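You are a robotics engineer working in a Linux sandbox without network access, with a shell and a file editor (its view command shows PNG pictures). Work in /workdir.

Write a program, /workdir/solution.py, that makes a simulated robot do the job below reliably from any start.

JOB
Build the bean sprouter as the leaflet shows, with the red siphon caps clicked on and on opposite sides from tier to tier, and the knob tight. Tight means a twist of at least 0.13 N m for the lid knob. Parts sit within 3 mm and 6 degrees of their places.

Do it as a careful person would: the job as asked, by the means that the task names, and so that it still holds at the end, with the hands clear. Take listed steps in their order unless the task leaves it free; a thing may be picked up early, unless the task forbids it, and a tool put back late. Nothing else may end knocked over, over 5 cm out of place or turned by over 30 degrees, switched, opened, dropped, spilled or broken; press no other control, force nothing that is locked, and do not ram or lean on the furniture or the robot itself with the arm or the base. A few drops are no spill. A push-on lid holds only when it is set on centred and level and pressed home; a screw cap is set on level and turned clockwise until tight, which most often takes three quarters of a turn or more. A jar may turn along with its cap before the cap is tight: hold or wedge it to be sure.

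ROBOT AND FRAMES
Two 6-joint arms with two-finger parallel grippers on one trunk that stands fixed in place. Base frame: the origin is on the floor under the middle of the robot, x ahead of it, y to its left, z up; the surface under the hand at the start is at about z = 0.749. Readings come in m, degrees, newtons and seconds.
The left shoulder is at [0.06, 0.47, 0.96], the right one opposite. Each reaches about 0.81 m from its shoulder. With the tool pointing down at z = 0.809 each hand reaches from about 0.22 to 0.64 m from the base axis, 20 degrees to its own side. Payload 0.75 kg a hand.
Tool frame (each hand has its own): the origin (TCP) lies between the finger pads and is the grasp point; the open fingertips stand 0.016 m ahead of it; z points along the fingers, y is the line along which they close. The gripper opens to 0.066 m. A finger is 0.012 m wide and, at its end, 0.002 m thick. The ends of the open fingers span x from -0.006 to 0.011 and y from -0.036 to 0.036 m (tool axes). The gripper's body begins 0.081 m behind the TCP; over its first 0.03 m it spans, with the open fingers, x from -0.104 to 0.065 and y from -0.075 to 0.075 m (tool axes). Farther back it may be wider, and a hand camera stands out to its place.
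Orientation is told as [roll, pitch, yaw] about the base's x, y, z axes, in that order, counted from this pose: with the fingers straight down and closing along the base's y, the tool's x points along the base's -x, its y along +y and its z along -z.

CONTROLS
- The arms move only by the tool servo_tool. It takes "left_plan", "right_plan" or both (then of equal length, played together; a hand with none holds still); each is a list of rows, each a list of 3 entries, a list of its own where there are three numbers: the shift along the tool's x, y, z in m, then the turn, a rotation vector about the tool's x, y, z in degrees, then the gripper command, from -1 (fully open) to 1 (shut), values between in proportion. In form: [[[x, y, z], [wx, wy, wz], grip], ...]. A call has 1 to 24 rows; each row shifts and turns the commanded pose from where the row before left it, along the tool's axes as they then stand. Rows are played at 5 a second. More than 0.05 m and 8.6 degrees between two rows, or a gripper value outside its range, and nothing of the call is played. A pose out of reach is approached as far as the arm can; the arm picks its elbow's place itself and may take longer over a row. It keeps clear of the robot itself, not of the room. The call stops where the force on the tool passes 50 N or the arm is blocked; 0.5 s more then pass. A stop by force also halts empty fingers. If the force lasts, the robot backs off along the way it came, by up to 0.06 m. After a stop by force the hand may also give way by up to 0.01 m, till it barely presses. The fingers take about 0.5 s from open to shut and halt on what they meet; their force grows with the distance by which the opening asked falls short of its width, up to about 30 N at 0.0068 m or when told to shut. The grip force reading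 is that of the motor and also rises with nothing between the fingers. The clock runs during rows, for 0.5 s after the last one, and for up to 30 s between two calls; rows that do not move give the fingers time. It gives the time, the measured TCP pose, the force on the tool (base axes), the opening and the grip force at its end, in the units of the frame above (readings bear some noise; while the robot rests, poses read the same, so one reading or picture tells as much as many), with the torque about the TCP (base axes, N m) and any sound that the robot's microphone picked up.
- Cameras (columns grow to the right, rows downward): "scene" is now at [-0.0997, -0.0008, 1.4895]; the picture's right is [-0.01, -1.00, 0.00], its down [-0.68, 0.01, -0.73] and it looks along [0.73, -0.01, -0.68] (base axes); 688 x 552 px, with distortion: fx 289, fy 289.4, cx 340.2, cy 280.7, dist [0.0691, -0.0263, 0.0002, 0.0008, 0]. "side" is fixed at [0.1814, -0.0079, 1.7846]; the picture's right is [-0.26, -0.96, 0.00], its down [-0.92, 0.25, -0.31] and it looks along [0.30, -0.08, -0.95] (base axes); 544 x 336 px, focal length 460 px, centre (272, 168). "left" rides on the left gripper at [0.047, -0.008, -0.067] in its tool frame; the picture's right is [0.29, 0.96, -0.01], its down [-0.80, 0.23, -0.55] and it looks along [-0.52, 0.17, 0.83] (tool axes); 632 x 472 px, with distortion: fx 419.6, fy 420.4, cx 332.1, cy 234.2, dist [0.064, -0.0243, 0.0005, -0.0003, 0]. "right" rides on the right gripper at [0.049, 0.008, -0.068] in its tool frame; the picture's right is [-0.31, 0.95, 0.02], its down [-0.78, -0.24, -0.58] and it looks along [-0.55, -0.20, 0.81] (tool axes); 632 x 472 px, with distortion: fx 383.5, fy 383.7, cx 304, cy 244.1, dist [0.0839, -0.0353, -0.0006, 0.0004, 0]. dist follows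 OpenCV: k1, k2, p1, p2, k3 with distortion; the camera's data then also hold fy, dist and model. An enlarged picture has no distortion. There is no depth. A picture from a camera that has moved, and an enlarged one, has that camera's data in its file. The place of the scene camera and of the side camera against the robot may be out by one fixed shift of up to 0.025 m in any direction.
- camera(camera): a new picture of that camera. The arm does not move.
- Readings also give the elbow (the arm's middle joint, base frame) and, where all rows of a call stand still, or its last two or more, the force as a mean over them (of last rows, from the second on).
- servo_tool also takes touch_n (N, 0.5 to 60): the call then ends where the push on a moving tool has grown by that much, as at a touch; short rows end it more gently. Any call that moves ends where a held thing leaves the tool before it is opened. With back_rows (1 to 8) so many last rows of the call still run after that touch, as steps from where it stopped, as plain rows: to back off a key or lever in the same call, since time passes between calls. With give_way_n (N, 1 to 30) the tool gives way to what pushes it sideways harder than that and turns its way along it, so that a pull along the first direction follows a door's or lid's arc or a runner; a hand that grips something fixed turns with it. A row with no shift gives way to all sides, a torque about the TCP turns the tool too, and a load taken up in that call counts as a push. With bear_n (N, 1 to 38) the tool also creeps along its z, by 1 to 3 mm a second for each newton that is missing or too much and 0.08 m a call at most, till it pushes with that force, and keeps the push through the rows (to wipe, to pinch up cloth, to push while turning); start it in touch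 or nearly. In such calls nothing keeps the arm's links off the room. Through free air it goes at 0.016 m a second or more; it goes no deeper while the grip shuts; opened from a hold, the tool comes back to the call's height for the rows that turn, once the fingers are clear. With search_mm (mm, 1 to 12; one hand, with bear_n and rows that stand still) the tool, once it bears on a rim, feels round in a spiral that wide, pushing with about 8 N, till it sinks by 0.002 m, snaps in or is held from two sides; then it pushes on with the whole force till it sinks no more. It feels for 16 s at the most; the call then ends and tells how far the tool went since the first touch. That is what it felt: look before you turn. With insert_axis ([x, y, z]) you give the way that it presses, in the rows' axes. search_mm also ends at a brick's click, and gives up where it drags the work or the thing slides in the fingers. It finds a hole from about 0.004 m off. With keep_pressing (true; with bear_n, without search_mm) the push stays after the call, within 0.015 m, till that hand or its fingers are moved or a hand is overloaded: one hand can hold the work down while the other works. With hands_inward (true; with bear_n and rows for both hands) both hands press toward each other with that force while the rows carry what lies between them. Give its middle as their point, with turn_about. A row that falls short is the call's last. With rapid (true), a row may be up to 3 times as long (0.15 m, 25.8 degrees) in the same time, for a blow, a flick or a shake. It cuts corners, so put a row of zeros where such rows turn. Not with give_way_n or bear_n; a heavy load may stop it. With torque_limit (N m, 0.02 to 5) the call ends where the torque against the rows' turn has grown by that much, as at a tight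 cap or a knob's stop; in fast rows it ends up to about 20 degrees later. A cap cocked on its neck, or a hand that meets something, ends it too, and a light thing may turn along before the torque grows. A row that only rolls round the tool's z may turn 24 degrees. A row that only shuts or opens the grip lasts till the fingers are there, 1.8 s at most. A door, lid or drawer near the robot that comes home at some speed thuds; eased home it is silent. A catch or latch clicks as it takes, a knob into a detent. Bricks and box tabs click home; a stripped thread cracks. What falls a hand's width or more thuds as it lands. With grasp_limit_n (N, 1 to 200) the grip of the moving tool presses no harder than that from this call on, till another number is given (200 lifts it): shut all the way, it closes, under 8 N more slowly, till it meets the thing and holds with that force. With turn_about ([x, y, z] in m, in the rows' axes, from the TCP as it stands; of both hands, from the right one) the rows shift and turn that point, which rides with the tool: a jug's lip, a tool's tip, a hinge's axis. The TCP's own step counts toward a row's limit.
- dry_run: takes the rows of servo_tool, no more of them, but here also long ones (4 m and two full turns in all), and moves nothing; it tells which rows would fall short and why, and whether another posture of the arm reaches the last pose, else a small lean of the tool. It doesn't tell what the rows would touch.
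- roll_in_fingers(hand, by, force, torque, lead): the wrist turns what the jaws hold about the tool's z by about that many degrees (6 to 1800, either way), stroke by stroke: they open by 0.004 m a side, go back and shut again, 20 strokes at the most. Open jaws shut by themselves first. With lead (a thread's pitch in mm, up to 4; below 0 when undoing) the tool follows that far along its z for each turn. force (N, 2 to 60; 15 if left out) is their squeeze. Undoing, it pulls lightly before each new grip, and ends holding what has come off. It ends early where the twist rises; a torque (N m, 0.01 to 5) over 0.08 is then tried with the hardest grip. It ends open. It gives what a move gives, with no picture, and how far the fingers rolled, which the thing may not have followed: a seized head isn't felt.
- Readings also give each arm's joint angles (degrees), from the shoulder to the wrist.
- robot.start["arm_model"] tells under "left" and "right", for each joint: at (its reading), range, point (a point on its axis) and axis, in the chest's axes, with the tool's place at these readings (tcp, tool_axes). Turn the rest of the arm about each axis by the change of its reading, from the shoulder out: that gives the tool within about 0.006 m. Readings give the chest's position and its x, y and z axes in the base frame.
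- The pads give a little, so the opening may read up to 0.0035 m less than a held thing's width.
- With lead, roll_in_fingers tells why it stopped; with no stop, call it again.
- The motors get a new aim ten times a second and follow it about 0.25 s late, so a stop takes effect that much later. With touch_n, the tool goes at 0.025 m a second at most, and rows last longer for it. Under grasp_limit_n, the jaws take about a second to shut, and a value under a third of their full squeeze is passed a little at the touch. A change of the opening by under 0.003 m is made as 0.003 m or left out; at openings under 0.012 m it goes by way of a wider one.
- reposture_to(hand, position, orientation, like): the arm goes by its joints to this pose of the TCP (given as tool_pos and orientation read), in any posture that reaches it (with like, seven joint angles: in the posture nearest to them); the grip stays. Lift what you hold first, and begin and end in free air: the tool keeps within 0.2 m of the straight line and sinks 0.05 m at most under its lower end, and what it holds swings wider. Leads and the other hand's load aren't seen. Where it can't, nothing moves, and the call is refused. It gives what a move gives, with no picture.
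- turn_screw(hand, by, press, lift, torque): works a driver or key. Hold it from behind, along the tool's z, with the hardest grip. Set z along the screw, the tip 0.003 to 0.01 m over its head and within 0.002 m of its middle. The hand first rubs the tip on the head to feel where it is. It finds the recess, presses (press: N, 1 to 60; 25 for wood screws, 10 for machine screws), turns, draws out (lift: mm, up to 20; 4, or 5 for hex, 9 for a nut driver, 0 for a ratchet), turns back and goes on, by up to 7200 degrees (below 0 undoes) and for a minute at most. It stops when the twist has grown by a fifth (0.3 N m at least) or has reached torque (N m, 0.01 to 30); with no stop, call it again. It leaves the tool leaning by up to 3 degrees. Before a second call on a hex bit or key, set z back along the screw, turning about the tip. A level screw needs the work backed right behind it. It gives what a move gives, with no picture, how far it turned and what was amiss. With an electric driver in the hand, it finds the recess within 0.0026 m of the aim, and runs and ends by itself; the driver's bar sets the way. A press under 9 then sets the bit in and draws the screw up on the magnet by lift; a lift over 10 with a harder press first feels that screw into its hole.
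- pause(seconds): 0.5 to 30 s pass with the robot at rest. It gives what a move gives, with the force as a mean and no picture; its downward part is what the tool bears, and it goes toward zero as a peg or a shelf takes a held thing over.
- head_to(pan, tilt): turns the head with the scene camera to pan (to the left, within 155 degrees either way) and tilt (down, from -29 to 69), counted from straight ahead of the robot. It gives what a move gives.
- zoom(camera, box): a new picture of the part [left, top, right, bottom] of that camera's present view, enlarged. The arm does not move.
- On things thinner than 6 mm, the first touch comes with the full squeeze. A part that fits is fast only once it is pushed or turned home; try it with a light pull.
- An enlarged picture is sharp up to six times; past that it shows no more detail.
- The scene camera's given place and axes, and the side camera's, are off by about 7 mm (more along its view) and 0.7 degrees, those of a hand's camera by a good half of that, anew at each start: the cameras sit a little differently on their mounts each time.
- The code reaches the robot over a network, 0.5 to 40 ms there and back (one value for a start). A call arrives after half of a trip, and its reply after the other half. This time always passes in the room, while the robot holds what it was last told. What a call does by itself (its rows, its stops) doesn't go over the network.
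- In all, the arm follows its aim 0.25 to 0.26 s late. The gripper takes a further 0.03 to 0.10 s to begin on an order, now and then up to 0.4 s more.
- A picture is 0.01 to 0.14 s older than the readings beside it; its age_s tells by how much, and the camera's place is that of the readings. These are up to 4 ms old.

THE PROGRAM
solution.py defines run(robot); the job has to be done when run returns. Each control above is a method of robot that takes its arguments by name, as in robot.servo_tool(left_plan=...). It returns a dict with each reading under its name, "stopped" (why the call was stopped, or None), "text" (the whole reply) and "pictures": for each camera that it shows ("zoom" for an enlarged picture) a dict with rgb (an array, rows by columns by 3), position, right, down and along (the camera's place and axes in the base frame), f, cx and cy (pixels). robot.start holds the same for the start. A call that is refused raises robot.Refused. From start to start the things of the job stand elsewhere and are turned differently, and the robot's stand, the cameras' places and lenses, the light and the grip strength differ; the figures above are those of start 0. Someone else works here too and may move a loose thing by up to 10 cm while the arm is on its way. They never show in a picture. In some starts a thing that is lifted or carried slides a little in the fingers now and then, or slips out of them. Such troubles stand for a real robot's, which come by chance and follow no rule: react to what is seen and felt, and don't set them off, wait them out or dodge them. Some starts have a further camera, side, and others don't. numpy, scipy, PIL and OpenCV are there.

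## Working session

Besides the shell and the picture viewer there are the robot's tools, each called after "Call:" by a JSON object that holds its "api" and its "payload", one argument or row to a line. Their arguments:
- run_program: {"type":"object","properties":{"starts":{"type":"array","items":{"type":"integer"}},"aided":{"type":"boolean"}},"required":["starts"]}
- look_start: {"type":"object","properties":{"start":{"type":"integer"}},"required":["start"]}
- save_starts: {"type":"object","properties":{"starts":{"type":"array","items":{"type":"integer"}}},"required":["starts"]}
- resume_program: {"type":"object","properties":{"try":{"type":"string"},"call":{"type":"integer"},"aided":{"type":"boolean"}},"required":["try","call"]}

Start 0 reads:
t: 0.0
left_tool_pos: [0.3501, 0.0495, 0.9655]
left_orientation: [0.7, 0.5, -0.2]
left_force: [-0.8, -0.6, 0.1]
left_torque: [0.02, 0.06, -0.03]
left_gripper_width: 0.066
left_grip_force: 0.0
left_joint angles: [55.4, 33.3, 0.0, 59.1, 0.0, 88.5, 55.2]
left_elbow: [0.1819, 0.2929, 1.1779]
right_tool_pos: [0.3639, -0.3589, 0.9909]
right_orientation: [-0.2, 0.5, 0.1]
right_force: [-0.1, 0.6, -0.2]
right_torque: [0.01, 0.0, -0.02]
right_gripper_width: 0.066
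right_grip_force: 0.0
right_joint angles: [20.0, -4.7, 0.0, 108.9, 0.0, 76.5, 19.9]
right_elbow: [0.0919, -0.4579, 1.2639]
chest position: [0.0001, 0.0, 0.96]
chest axes: [[1.0, 0.0, 0.0], [0.0, 1.0, 0.0], [0.0, 0.0, 1.0]]
head pan, tilt: [-0.4, 42.8]
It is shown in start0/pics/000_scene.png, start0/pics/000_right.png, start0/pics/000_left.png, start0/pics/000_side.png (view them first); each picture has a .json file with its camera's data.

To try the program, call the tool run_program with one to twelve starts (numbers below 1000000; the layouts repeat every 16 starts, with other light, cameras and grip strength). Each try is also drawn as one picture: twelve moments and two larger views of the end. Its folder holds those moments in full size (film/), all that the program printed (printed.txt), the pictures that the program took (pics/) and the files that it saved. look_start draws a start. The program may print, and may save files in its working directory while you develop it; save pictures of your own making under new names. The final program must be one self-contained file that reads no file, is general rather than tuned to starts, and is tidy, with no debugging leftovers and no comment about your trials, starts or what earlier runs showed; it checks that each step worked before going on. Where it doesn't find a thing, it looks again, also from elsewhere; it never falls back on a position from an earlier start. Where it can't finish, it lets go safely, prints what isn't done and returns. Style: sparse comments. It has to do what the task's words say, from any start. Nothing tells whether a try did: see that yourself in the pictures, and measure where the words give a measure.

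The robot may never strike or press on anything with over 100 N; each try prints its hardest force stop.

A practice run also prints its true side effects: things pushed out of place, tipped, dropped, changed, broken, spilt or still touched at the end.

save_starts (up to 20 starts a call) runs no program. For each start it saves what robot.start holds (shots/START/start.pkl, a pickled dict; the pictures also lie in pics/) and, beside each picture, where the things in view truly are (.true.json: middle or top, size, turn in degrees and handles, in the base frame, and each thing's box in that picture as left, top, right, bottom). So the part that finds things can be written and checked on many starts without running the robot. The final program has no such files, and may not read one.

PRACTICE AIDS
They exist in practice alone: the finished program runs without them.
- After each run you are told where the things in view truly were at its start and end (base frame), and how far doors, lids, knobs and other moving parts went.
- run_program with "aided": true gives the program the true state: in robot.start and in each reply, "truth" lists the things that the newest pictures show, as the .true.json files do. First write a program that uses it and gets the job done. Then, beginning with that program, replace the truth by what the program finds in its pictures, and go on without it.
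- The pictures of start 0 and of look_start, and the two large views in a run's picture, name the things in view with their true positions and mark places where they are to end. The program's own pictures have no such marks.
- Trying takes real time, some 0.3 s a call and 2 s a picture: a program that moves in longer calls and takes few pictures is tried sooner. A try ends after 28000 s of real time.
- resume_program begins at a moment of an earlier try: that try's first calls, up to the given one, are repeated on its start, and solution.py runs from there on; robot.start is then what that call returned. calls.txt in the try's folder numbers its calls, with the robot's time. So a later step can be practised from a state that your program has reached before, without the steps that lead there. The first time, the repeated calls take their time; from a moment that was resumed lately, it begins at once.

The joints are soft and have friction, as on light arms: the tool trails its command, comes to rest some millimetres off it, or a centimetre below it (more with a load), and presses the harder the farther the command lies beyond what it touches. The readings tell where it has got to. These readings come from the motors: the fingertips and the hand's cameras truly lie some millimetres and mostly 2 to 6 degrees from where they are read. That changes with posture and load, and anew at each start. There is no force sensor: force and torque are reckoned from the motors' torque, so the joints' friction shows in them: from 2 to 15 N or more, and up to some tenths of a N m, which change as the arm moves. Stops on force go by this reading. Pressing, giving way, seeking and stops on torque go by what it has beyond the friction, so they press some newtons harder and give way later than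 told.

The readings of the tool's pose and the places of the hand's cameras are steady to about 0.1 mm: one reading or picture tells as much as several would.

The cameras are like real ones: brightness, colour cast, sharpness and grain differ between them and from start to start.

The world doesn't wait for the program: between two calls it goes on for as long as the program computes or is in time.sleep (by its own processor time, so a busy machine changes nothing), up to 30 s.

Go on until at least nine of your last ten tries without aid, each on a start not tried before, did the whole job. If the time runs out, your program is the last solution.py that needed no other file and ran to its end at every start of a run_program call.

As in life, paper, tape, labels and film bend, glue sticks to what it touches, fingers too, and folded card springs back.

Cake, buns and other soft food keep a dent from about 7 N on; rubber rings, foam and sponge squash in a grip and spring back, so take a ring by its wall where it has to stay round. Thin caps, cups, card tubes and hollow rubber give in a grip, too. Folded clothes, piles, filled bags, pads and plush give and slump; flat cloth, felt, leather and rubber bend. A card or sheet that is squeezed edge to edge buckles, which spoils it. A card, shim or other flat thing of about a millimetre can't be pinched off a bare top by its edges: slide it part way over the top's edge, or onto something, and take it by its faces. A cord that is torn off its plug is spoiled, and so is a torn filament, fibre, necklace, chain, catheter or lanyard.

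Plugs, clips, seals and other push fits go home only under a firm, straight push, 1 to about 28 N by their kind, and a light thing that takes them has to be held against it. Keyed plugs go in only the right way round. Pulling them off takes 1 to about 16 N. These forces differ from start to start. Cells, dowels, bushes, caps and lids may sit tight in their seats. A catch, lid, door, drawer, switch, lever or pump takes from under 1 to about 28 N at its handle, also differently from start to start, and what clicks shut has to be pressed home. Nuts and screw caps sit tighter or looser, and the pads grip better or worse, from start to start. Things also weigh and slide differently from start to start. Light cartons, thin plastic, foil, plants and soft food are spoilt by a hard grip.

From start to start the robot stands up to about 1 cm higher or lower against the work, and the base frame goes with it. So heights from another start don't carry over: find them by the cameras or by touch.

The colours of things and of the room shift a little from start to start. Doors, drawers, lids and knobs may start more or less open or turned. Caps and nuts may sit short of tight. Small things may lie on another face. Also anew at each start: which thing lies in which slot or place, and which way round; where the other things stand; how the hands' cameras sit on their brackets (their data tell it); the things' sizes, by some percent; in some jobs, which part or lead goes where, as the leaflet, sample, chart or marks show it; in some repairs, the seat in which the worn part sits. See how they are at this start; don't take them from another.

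```bash
cd /workdir; ls -laR . | head -50; cat start0/pics/*.json; nproc; free -g
```

```text
.:
total 16
drwxr-xr-x  4 agent agent 4096 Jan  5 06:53 .
drwxr-xr-x 22 root  root  4096 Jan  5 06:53 ..
drwxr-xr-x  2 agent agent 4096 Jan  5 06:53 pics
drwxr-xr-x  3 agent agent 4096 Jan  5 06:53 start0

./pics:
total 8
drwxr-xr-x 2 agent agent 4096 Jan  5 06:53 .
drwxr-xr-x 4 agent agent 4096 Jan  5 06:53 ..

./start0:
total 12
drwxr-xr-x 3 agent agent 4096 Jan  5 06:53 .
drwxr-xr-x 4 agent agent 4096 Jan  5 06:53 ..
drwxr-xr-x 2 agent agent 4096 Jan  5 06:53 pics

./start0/pics:
total 1608
drwxr-xr-x 2 agent agent   4096 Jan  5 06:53 .
drwxr-xr-x 3 agent agent   4096 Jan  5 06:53 ..
-rw-r--r-- 1 agent agent    275 Jan  1  1970 000_left.json
-rw-r--r-- 1 agent agent 428665 Jan  1  1970 000_left.png
-rw-r--r-- 1 agent agent    279 Jan  1  1970 000_right.json
-rw-r--r-- 1 agent agent 401784 Jan  1  1970 000_right.png
-rw-r--r-- 1 agent agent    273 Jan  1  1970 000_scene.json
-rw-r--r-- 1 agent agent 484663 Jan  1  1970 000_scene.png
-rw-r--r-- 1 agent agent    200 Jan  1  1970 000_side.json
-rw-r--r-- 1 agent agent 298184 Jan  1  1970 000_side.png
{"position": [0.3045, 0.0394, 1.0336], "right": [-0.2828, 0.9588, 0.0265], "down": [0.8076, 0.2231, 0.546], "along": [0.5176, 0.1758, -0.8374], "f": 419.6, "cx": 332.1, "cy": 234.2, "fy": 420.4, "dist": [0.064, -0.0243, 0.0005, -0.0003, 0], "model": "radial", "age_s": 0.033}{"position": [0.315, -0.3519, 1.0605], "right": [0.3065, 0.9515, -0.0279], "down": [0.7823, -0.2351, 0.5768], "along": [0.5423, -0.1986, -0.8164], "f": 383.5, "cx": 304.0, "cy": 244.1, "fy": 383.7, "dist": [0.0839, -0.0353, -0.0006, 0.0004, 0], "model": "radial", "age_s": 0.014}{"position": [-0.0997, -0.0008, 1.4895], "right": [-0.0074, -1.0, 0.0], "down": [-0.68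, 0.005, -0.7332], "along": [0.7331, -0.0054, -0.6801], "f": 289.0, "cx": 340.2, "cy": 280.7, "fy": 289.4, "dist": [0.0691, -0.0263, 0.0002, 0.0008, 0], "model": "radial", "age_s": 0.019}{"position": [0.1814, -0.0079, 1.7846], "right": [-0.2633, -0.9647, 0.0], "down": [-0.9174, 0.2504, -0.3094], "along": [0.2985, -0.0815, -0.9509], "f": 459.5, "cx": 272.0, "cy": 168.0, "age_s": 0.044}2
               total        used        free      shared  buff/cache   available
Mem:               3           0           3           0           0           3
Swap:              0           0           0
```

View /workdir/start0/pics/000_scene.png

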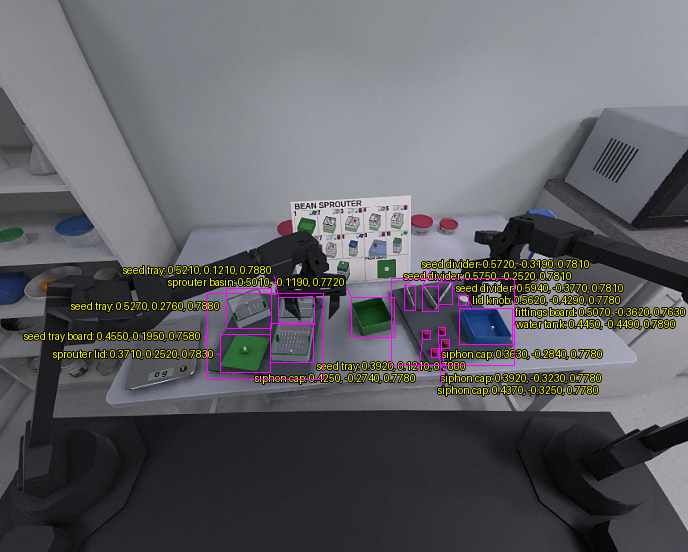

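View /workdir/start0/pics/000_right.png

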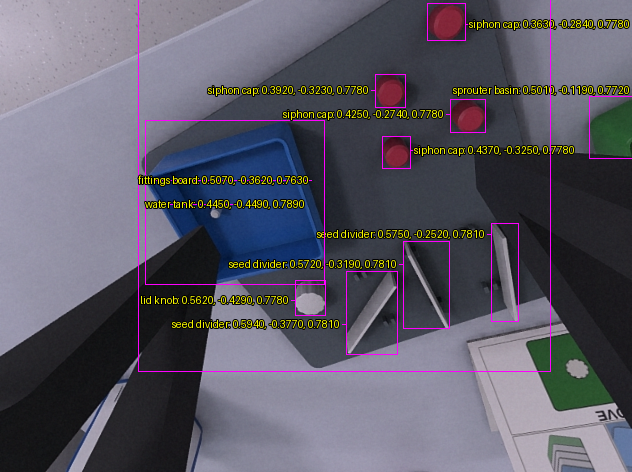

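View /workdir/start0/pics/000_left.png

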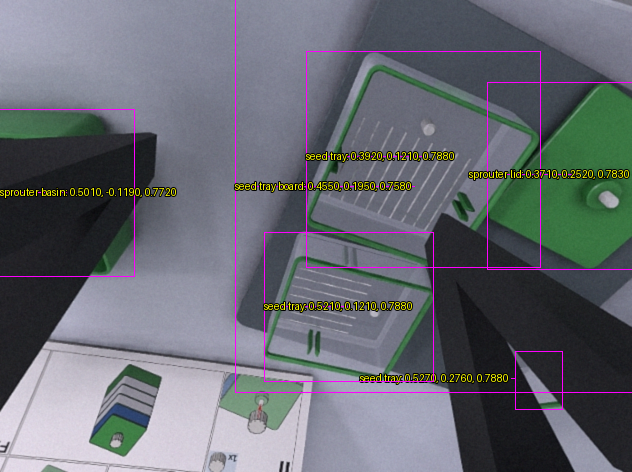

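View /workdir/start0/pics/000_side.png

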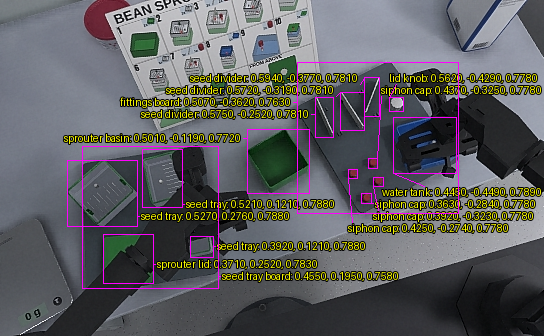

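Call:
{"api": "save_starts", "payload": {
  "starts": [0,1,2,3,4,5,6,7,8,9,10,11,12,13,14,15]
}}

```text
shots/0: start.pkl, pics/000_scene.true.json, pics/000_right.true.json, pics/000_left.true.json, pics/000_side.true.json
shots/1: start.pkl, pics/000_scene.true.json, pics/000_right.true.json, pics/000_left.true.json, pics/000_side.true.json
shots/2: start.pkl, pics/000_scene.true.json, pics/000_right.true.json, pics/000_left.true.json, pics/000_side.true.json
shots/3: start.pkl, pics/000_scene.true.json, pics/000_right.true.json, pics/000_left.true.json, pics/000_side.true.json
shots/4: start.pkl, pics/000_scene.true.json, pics/000_right.true.json, pics/000_left.true.json, pics/000_side.true.json
shots/5: start.pkl, pics/000_scene.true.json, pics/000_right.true.json, pics/000_left.true.json, pics/000_side.true.json
shots/6: start.pkl, pics/000_scene.true.json, pics/000_right.true.json, pics/000_left.true.json, pics/000_side.true.json
shots/7: start.pkl, pics/000_scene.true.json, pics/000_right.true.json, pics/000_left.true.json, pics/000_side.true.json
shots/8: start.pkl, pics/000_scene.true.json, pics/000_right.true.json, pics/000_left.true.json, pics/000_side.true.json
shots/9: start.pkl, pics/000_scene.true.json, pics/000_right.true.json, pics/000_left.true.json, pics/000_side.true.json
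shots/10: start.pkl, pics/000_scene.true.json, pics/000_right.true.json, pics/000_left.true.json, pics/000_side.true.json
shots/11: start.pkl, pics/000_scene.true.json, pics/000_right.true.json, pics/000_left.true.json, pics/000_side.true.json
shots/12: start.pkl, pics/000_scene.true.json, pics/000_right.true.json, pics/000_left.true.json, pics/000_side.true.json
shots/13: start.pkl, pics/000_scene.true.json, pics/000_right.true.json, pics/000_left.true.json, pics/000_side.true.json
shots/14: start.pkl, pics/000_scene.true.json, pics/000_right.true.json, pics/000_left.true.json, pics/000_side.true.json
shots/15: start.pkl, pics/000_scene.true.json, pics/000_right.true.json, pics/000_left.true.json, pics/000_side.true.json
```

```bash
cd /workdir; cat > solution.py <<'E'
import numpy as np
from PIL import Image
def run(robot):
    print({k:v for k,v in robot.start.items() if k not in('pictures',)})
    for i,b in enumerate([[285,190,415,290],[290,205,350,250],[345,200,415,245],[295,230,355,275],[350,230,415,285],[200,280,330,380],[395,275,520,365]]):
        r=robot.zoom(camera='scene',box=b)
        p=r['pictures']['zoom']
        print({k:v for k,v in p.items() if k!='rgb'},p['rgb'].shape)
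    print(r['text'])
E
```

```text
(no output)
```

Call:
{"api": "run_program", "payload": {
  "starts": [0],
  "aided": true
}}

```text
start 0: the program ran to its end; ended at 0 s after 7 calls; force stops 0; side effects: none; picture: runs/002_start0/film.png
truly, at the start (base frame, m): sprouter basin middle [0.501, -0.119, 0.772], turned 106.0 degrees; seed tray middle [0.527, 0.276, 0.788], turned 31.0 degrees; seed divider middle [0.575, -0.252, 0.781], turned 95.0 degrees; seed tray middle [0.521, 0.121, 0.788], turned 91.0 degrees; seed divider middle [0.572, -0.319, 0.781], turned 103.0 degrees; seed tray middle [0.392, 0.121, 0.788], turned 176.0 degrees; seed divider middle [0.594, -0.377, 0.781], turned -128.0 degrees; water tank middle [0.445, -0.449, 0.789], turned -90.0 degrees; sprouter lid middle [0.371, 0.252, 0.783], turned -100.0 degrees; siphon cap middle [0.363, -0.284, 0.778], turned 17.0 degrees; siphon cap middle [0.392, -0.323, 0.778], turned -41.0 degrees; siphon cap middle [0.425, -0.274, 0.778], turned -115.0 degrees; siphon cap middle [0.437, -0.325, 0.778], turned 171.0 degrees; lid knob middle [0.562, -0.429, 0.778], turned 116.0 degrees; fittings board middle [0.507, -0.362, 0.763], turned -77.0 degrees; seed tray board middle [0.455, 0.195, 0.758], turned -96.0 degrees
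truly, at the end (base frame, m): sprouter basin middle [0.501, -0.119, 0.772], turned 106.0 degrees; seed tray middle [0.527, 0.276, 0.788], turned 31.0 degrees; seed divider middle [0.575, -0.252, 0.781], turned 95.0 degrees; seed tray middle [0.521, 0.121, 0.788], turned 91.0 degrees; seed divider middle [0.572, -0.319, 0.781], turned 103.0 degrees; seed tray middle [0.392, 0.121, 0.788], turned 176.0 degrees; seed divider middle [0.594, -0.377, 0.781], turned -128.0 degrees; water tank middle [0.445, -0.449, 0.789], turned -90.0 degrees; sprouter lid middle [0.371, 0.252, 0.783], turned -100.0 degrees; siphon cap middle [0.363, -0.284, 0.778], turned 17.0 degrees; siphon cap middle [0.392, -0.323, 0.778], turned -41.0 degrees; siphon cap middle [0.425, -0.274, 0.778], turned -115.0 degrees; siphon cap middle [0.437, -0.325, 0.778], turned 171.0 degrees; lid knob middle [0.562, -0.429, 0.778], turned 116.0 degrees; fittings board middle [0.507, -0.362, 0.763], turned -77.0 degrees; seed tray board middle [0.455, 0.195, 0.758], turned -96.0 degrees
 [2.0, 178.0], [-175.0, 175.0], [-105.0, 126.0], [-175.0, 175.0]], 'point': [[0.06, -0.47, -0.0481], [0.06, -0.47, 0.0], [0.06, -0.47, 0.0], [0.0924, -0.4582, 0.3039], [0.2746, -0.3917, 0.2551], [0.3657, -0.3585, 0.2307], [0.3647, -0.3588, 0.126]], 'axis': [[0.0, 0.0, 1.0], [-0.3427, 0.9394, 0.0], [0.0, 0.0, 0.0], [-0.3427, 0.9394, 0.0], [0.911, 0.3324, -0.244], [-0.3426, 0.9395, 0.0005], [-0.01, -0.0031, -0.9999]], 'slides': [False, False, False, False, False, False, False], 'tcp': [0.3638, -0.3591, 0.031], 'tool_axes': [[-1.0, -0.0021, 0.0092], [-0.0021, 1.0, -0.0031], [-0.0092, -0.0031, -1.0]]}}}
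{'position': array([-9.9700e-02, -8.0000e-04,  1.4895e+00]), 'right': array([-0.0074, -1.    ,  0.    ]), 'down': array([-0.68  ,  0.005 , -0.7332]), 'along': array([ 0.7331, -0.0054, -0.6801]), 'f': 1535.1, 'cx': 292.5, 'cy': 488.2, 'age_s': 0.025} (548, 688, 3)
{'position': array([-9.9700e-02, -8.0000e-04,  1.4895e+00]), 'right': array([-0.0074, -1.    ,  0.    ]), 'down': array([-0.68  ,  0.005 , -0.7332]), 'along': array([ 0.7331, -0.0054, -0.6801]), 'f': 3317.8, 'cx': 575.1, 'cy': 881.4, 'age_s': 0.045} (548, 688, 3)
{'position': array([-9.9700e-02, -8.0000e-04,  1.4895e+00]), 'right': array([-0.0074, -1.    ,  0.    ]), 'down': array([-0.68  ,  0.005 , -0.7332]), 'along': array([ 0.7331, -0.0054, -0.6801]), 'f': 2857.0, 'cx': -47.1, 'cy': 845.6, 'age_s': 0.032} (548, 688, 3)
{'position': array([-9.9700e-02, -8.0000e-04,  1.4895e+00]), 'right': array([-0.0074, -1.    ,  0.    ]), 'down': array([-0.68  ,  0.005 , -0.7332]), 'along': array([ 0.7331, -0.0054, -0.6801]), 'f': 3317.8, 'cx': 517.7, 'cy': 596.6, 'age_s': 0.018} (548, 688, 3)
{'position': array([-9.9700e-02, -8.0000e-04,  1.4895e+00]), 'right': array([-0.0074, -1.    ,  0.    ]), 'down': array([-0.68  ,  0.005 , -0.7332]), 'along': array([ 0.7331, -0.0054, -0.6801]), 'f': 2890.6, 'cx': -77.0, 'cy': 505.1, 'age_s': 0.048} (548, 688, 3)
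{'position': array([-9.9700e-02, -8.0000e-04,  1.4895e+00]), 'right': array([-0.0074, -1.    ,  0.    ]), 'down': array([-0.68  ,  0.005 , -0.7332]), 'along': array([ 0.7331, -0.0054, -0.6801]), 'f': 1550.5, 'cx': 742.4, 'cy': 11.7, 'age_s': 0.045} (548, 688, 3)
{'position': array([-9.9700e-02, -8.0000e-04,  1.4895e+00]), 'right': array([-0.0074, -1.    ,  0.    ]), 'down': array([-0.68  ,  0.005 , -0.7332]), 'along': array([ 0.7331, -0.0054, -0.6801]), 'f': 1638.0, 'cx': -307.8, 'cy': 53.3, 'age_s': 0.031} (548, 688, 3)
5.67 times; it has an f, cx and cy of its own
```

```bash
cd /workdir; ls -R runs shots/0; cat runs/002_start0/printed.txt | head -c 9000; echo; cat shots/0/pics/000_scene.true.json
```

```text
runs:
002_start0

runs/002_start0:
calls.txt
film
film.png
pics
printed.txt
solution.py

runs/002_start0/film:
00_0s.png
01_0s.png
02_0s.png
03_0s.png
04_0s.png
05_0s.png
06_0s.png
07_0s.png
08_0s.png
09_0s.png
10_0s.png
11_0s.png

runs/002_start0/pics:
000_left.json
000_left.png
000_right.json
000_right.png
000_scene.json
000_scene.png
000_side.json
000_side.png
001_zoom.json
001_zoom.png
002_zoom.json
002_zoom.png
003_zoom.json
003_zoom.png
004_zoom.json
004_zoom.png
005_zoom.json
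005_zoom.png
006_zoom.json
006_zoom.png
007_zoom.json
007_zoom.png

shots/0:
pics
start.pkl

shots/0/pics:
000_left.json
000_left.png
000_left.true.json
000_right.json
000_right.png
000_right.true.json
000_scene.json
000_scene.png
000_scene.true.json
000_side.json
000_side.png
000_side.true.json
{'stopped': None, 'text': 't: 0.0\nleft_tool_pos: [0.3501, 0.0495, 0.9655]\nleft_orientation: [0.7, 0.5, -0.2]\nleft_force: [-0.8, -0.6, 0.1]\nleft_torque: [0.02, 0.06, -0.03]\nleft_gripper_width: 0.066\nleft_grip_force: 0.0\nleft_joint angles: [55.4, 33.3, 0.0, 59.1, 0.0, 88.5, 55.2]\nleft_elbow: [0.1819, 0.2929, 1.1779]\nright_tool_pos: [0.3639, -0.3589, 0.9909]\nright_orientation: [-0.2, 0.5, 0.1]\nright_force: [-0.1, 0.6, -0.2]\nright_torque: [0.01, 0.0, -0.02]\nright_gripper_width: 0.066\nright_grip_force: 0.0\nright_joint angles: [20.0, -4.7, 0.0, 108.9, 0.0, 76.5, 19.9]\nright_elbow: [0.0919, -0.4579, 1.2639]\nchest position: [0.0001, 0.0, 0.96]\nchest axes: [[1.0, 0.0, 0.0], [0.0, 1.0, 0.0], [0.0, 0.0, 1.0]]\nhead pan, tilt: [-0.4, 42.8]', 't': 0.0, 'left_tool_pos': [0.3501, 0.0495, 0.9655], 'left_orientation': [0.7, 0.5, -0.2], 'left_force': [-0.8, -0.6, 0.1], 'left_torque': [0.02, 0.06, -0.03], 'left_gripper_width': 0.066, 'left_grip_force': 0.0, 'left_joint angles': [55.4, 33.3, 0.0, 59.1, 0.0, 88.5, 55.2], 'left_elbow': [0.1819, 0.2929, 1.1779], 'right_tool_pos': [0.3639, -0.3589, 0.9909], 'right_orientation': [-0.2, 0.5, 0.1], 'right_force': [-0.1, 0.6, -0.2], 'right_torque': [0.01, 0.0, -0.02], 'right_gripper_width': 0.066, 'right_grip_force': 0.0, 'right_joint angles': [20.0, -4.7, 0.0, 108.9, 0.0, 76.5, 19.9], 'right_elbow': [0.0919, -0.4579, 1.2639], 'chest position': [0.0001, 0.0, 0.96], 'chest axes': [[1.0, 0.0, 0.0], [0.0, 1.0, 0.0], [0.0, 0.0, 1.0]], 'head pan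, tilt': [-0.4, 42.8], 'truth': [{'name': 'sprouter basin', 'centre': [0.501, -0.119, 0.772], 'size': [0.106, 0.106, 0.046], 'yaw': 106.0, 'tilt': 0, 'foot_top_z': [0.749, 0.795]}, {'name': 'seed tray', 'centre': [0.527, 0.276, 0.788], 'size': [0.106, 0.106, 0.04], 'yaw': 31.0, 'tilt': 0, 'foot_top_z': [0.768, 0.809]}, {'name': 'seed divider', 'centre': [0.575, -0.252, 0.781], 'size': [0.003, 0.099, 0.025], 'yaw': 95.0, 'tilt': 0, 'foot_top_z': [0.769, 0.794]}, {'name': 'seed tray', 'centre': [0.521, 0.121, 0.788], 'size': [0.106, 0.106, 0.04], 'yaw': 91.0, 'tilt': 0, 'foot_top_z': [0.768, 0.808]}, {'name': 'seed divider', 'centre': [0.572, -0.319, 0.781], 'size': [0.003, 0.099, 0.025], 'yaw': 103.0, 'tilt': 0, 'foot_top_z': [0.769, 0.794]}, {'name': 'seed tray', 'centre': [0.392, 0.121, 0.788], 'size': [0.106, 0.106, 0.04], 'yaw': 176.0, 'tilt': 0, 'foot_top_z': [0.768, 0.808]}, {'name': 'seed divider', 'centre': [0.594, -0.377, 0.781], 'size': [0.003, 0.099, 0.025], 'yaw': -128.0, 'tilt': 0, 'foot_top_z': [0.769, 0.794]}, {'name': 'water tank', 'centre': [0.445, -0.449, 0.789], 'size': [0.106, 0.106, 0.04], 'yaw': -90.0, 'tilt': 0, 'foot_top_z': [0.769, 0.809]}, {'name': 'sprouter lid', 'centre': [0.371, 0.252, 0.783], 'size': [0.106, 0.106, 0.03], 'yaw': -100.0, 'tilt': 0, 'foot_top_z': [0.768, 0.798]}, {'name': 'siphon cap', 'centre': [0.363, -0.284, 0.778], 'size': [0.017, 0.017, 0.019], 'yaw': 17.0, 'tilt': 0, 'foot_top_z': [0.769, 0.788]}, {'name': 'siphon cap', 'centre': [0.392, -0.323, 0.778], 'size': [0.017, 0.017, 0.019], 'yaw': -41.0, 'tilt': 0, 'foot_top_z': [0.769, 0.788]}, {'name': 'siphon cap', 'centre': [0.425, -0.274, 0.778], 'size': [0.017, 0.017, 0.019], 'yaw': -115.0, 'tilt': 0, 'foot_top_z': [0.769, 0.788]}, {'name': 'siphon cap', 'centre': [0.437,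 -0.325, 0.778], 'size': [0.017, 0.017, 0.019], 'yaw': 171.0, 'tilt': 0, 'foot_top_z': [0.769, 0.788]}, {'name': 'lid knob', 'centre': [0.562, -0.429, 0.778], 'size': [0.029, 0.029, 0.019], 'yaw': 116.0, 'tilt': 0, 'foot_top_z': [0.769, 0.788]}, {'name': 'fittings board', 'centre': [0.507, -0.362, 0.763], 'size': [0.269, 0.298, 0.029], 'yaw': -77.0, 'tilt': 0, 'foot_top_z': [0.749, 0.777]}, {'name': 'seed tray board', 'centre': [0.455, 0.195, 0.758], 'size': [0.282, 0.297, 0.02], 'yaw': -96.0, 'tilt': 0, 'foot_top_z': [0.749, 0.768]}], 'arm_model': {'left': {'at': [55.39, 33.3, 0.0, 59.13, 0.04, 88.51, 55.18], 'range': [[-175.0, 175.0], [-104.0, 70.0], [0.0, 0.0], [2.0, 178.0], [-175.0, 175.0], [-105.0, 126.0], [-175.0, 175.0]], 'point': [[0.06, 0.47, -0.048], [0.06, 0.47, 0.0], [0.06, 0.47, 0.0], [0.1818, 0.2935, 0.2181], [0.2953, 0.129, 0.2096], [0.352, 0.0468, 0.2054], [0.351, 0.0481, 0.1006]], 'axis': [[0.0, 0.0, -1.0], [0.8231, 0.5679, 0.0], [0.0, 0.0, 0.0], [0.8231, 0.5679, 0.0], [-0.5674, 0.8223, 0.0424], [0.8231, 0.5679, -0.0008], [0.0099, -0.013, 0.9999]], 'slides': [False, False, False, False, False, False, False], 'tcp': [0.3501, 0.0494, 0.0056], 'tool_axes': [[-1.0, 0.0029, 0.0091], [0.003, 0.9999, 0.0129], [-0.0091, 0.013, -0.9999]]}, 'right': {'at': [20.04, -4.75, 0.0, 108.87, 0.03, 76.48, 19.87], 'range': [[-175.0, 175.0], [-104.0, 70.0], [0.0, 0.0], [2.0, 178.0], [-175.0, 175.0], [-105.0, 126.0], [-175.0, 175.0]], 'point': [[0.06, -0.47, -0.0481], [0.06, -0.47, 0.0], [0.06, -0.47, 0.0], [0.0924, -0.4582, 0.3039], [0.2746, -0.3917, 0.2551], [0.3657, -0.3585, 0.2307], [0.3647, -0.3588, 0.126]], 'axis': [[0.0, 0.0, 1.0], [-0.3427, 0.9394, 0.0], [0.0, 0.0, 0.0], [-0.3427, 0.9394, 0.0], [0.911, 0.3324, -0.244], [-0.3426, 0.9395, 0.0005], [-0.01, -0.0031, -0.9999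]], 'slides': [False, False, False, False, False, False, False], 'tcp': [0.3638, -0.3591, 0.031], 'tool_axes': [[-1.0, -0.0021, 0.0092], [-0.0021, 1.0, -0.0031], [-0.0092, -0.0031, -1.0]]}}}
{'position': array([-9.9700e-02, -8.0000e-04,  1.4895e+00]), 'right': array([-0.0074, -1.    ,  0.    ]), 'down': array([-0.68  ,  0.005 , -0.7332]), 'along': array([ 0.7331, -0.0054, -0.6801]), 'f': 1535.1, 'cx': 292.5, 'cy': 488.2, 'age_s': 0.025} (548, 688, 3)
{'position': array([-9.9700e-02, -8.0000e-04,  1.4895e+00]), 'right': array([-0.0074, -1.    ,  0.    ]), 'down': array([-0.68  ,  0.005 , -0.7332]), 'along': array([ 0.7331, -0.0054, -0.6801]), 'f': 3317.8, 'cx': 575.1, 'cy': 881.4, 'age_s': 0.045} (548, 688, 3)
{'position': array([-9.9700e-02, -8.0000e-04,  1.4895e+00]), 'right': array([-0.0074, -1.    ,  0.    ]), 'down': array([-0.68  ,  0.005 , -0.7332]), 'along': array([ 0.7331, -0.0054, -0.6801]), 'f': 2857.0, 'cx': -47.1, 'cy': 845.6, 'age_s': 0.032} (548, 688, 3)
{'position': array([-9.9700e-02, -8.0000e-04,  1.4895e+00]), 'right': array([-0.0074, -1.    ,  0.    ]), 'down': array([-0.68  ,  0.005 , -0.7332]), 'along': array([ 0.7331, -0.0054, -0.6801]), 'f': 3317.8, 'cx': 517.7, 'cy': 596.6, 'age_s': 0.018} (548, 688, 3)
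{'position': array([-9.9700e-02, -8.0000e-04,  1.4895e+00]), 'right': array([-0.0074, -1.    ,  0.    ]), 'down': array([-0.68  ,  0.005 , -0.7332]), 'along': array([ 0.7331, -0.0054, -0.6801]), 'f': 2890.6, 'cx': -77.0, 'cy': 505.1, 'age_s': 0.048} (548, 688, 3)
{'position': array([-9.9700e-02, -8.0000e-04,  1.4895e+00]), 'right': array([-0.0074, -1.    ,  0.    ]), 'down': array([-0.68  ,  0.005 , -0.7332]), 'along': array([ 0.7331, -0.0054, -0.6801]), 'f': 1550.5, 'cx': 742.4, 'cy': 11.7, 'age_s': 0.045} (548, 688, 3)
{'position': array([-9.9700e-02, -8.0000e-04,  1.4895e+00]), 'right': array([-0.0074, -1.    ,  0.    ]), 'down': array([-0.68  ,  0.005 , -0.7332]), 'along': array([ 0.7331, -0.0054, -0.6801]), 'f': 1638.0, 'cx': -307.8, 'cy': 53.3, 'age_s': 0.031} (548, 688, 3)
5.67 times; it has an f, cx and cy of its own

{"time_s": 0.0, "things": [{"name": "sprouter basin", "centre": [0.501, -0.119, 0.772], "size": [0.106, 0.106, 0.046], "yaw": 106.0, "tilt": 0, "foot_top_z": [0.749, 0.795], "box": [351, 297, 394, 337]}, {"name": "seed tray", "centre": [0.527, 0.276, 0.788], "size": [0.106, 0.106, 0.04], "yaw": 31.0, "tilt": 0, "foot_top_z": [0.768, 0.809], "box": [226, 288, 271, 328]}, {"name": "seed divider", "centre": [0.575, -0.252, 0.781], "size": [0.003, 0.099, 0.025], "yaw": 95.0, "tilt": 0, "foot_top_z": [0.769, 0.794], "box": [404, 285, 415, 310]}, {"name": "seed tray", "centre": [0.521, 0.121, 0.788], "size": [0.106, 0.106, 0.04], "yaw": 91.0, "tilt": 0, "foot_top_z": [0.768, 0.808], "box": [278, 297, 314, 324]}, {"name": "seed divider", "centre": [0.572, -0.319, 0.781], "size": [0.003, 0.099, 0.025], "yaw": 103.0, "tilt": 0, "foot_top_z": [0.769, 0.794], "box": [422, 286, 438, 311]}, {"name": "seed tray", "centre": [0.392, 0.121, 0.788], "size": [0.106, 0.106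, 0.04], "yaw": 176.0, "tilt": 0, "foot_top_z": [0.768, 0.808], "box": [270, 323, 313, 362]}, {"name": "seed divider", "centre": [0.594, -0.377, 0.781], "size": [0.003, 0.099, 0.025], "yaw": -128.0, "tilt": 0, "foot_top_z": [0.769, 0.794], "box": [438, 282, 452, 304]}, {"name": "water tank", "centre": [0.445, -0.449, 0.789], "size": [0.106, 0.106, 0.04], "yaw": -90.0, "tilt": 0, "foot_top_z": [0.769, 0.809], "box": [459, 308, 512, 344]}, {"name": "sprouter lid", "centre": [0.371, 0.252, 0.783], "size": [0.106, 0.106, 0.03], "yaw": -100.0, "tilt": 0, "foot_top_z": [0.768, 0.798], "box": [220, 334, 270, 372]}, {"name": "siphon cap", "centre": [0.363, -0.284, 0.778], "size": [0.017, 0.017, 0.019], "yaw": 17.0, "tilt": 0, "foot_top_z": [0.769, 0.788], "box": [431, 348, 438, 357]}, {"name": "siphon cap", "centre": [0.392, -0.323, 0.778], "size": [0.017, 0.017, 0.019], "yaw": -41.0, "tilt": 0, "foot_top_z": [0.769, 0.788], "box": [441, 339, 449, 348]}, {"name": "siphon cap", "centre": [0.425, -0.274, 0.778], "size": [0.017, 0.017, 0.019], "yaw": -115.0, "tilt": 0, "foot_top_z": [0.769, 0.788], "box": [422, 330, 430, 339]}, {"name": "siphon cap", "centre": [0.437, -0.325, 0.778], "size": [0.017, 0.017, 0.019], "yaw": 171.0, "tilt": 0, "foot_top_z": [0.769, 0.788], "box": [438, 327, 445, 335]}, {"name": "lid knob", "centre": [0.562, -0.429, 0.778], "size": [0.029, 0.029, 0.019], "yaw": 116.0, "tilt": 0, "foot_top_z": [0.769, 0.788], "box": [458, 295, 468, 305]}, {"name": "fittings board", "centre": [0.507, -0.362, 0.763], "size": [0.269, 0.298, 0.029], "yaw": -77.0, "tilt": 0, "foot_top_z": [0.749, 0.777], "box": [391, 278, 514, 365]}, {"name": "seed tray board", "centre": [0.455, 0.195, 0.758], "size": [0.282, 0.297, 0.02], "yaw": -96.0, "tilt": 0, "foot_top_z": [0.749, 0.768],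 "box": [207, 293, 323, 379]}]}
```

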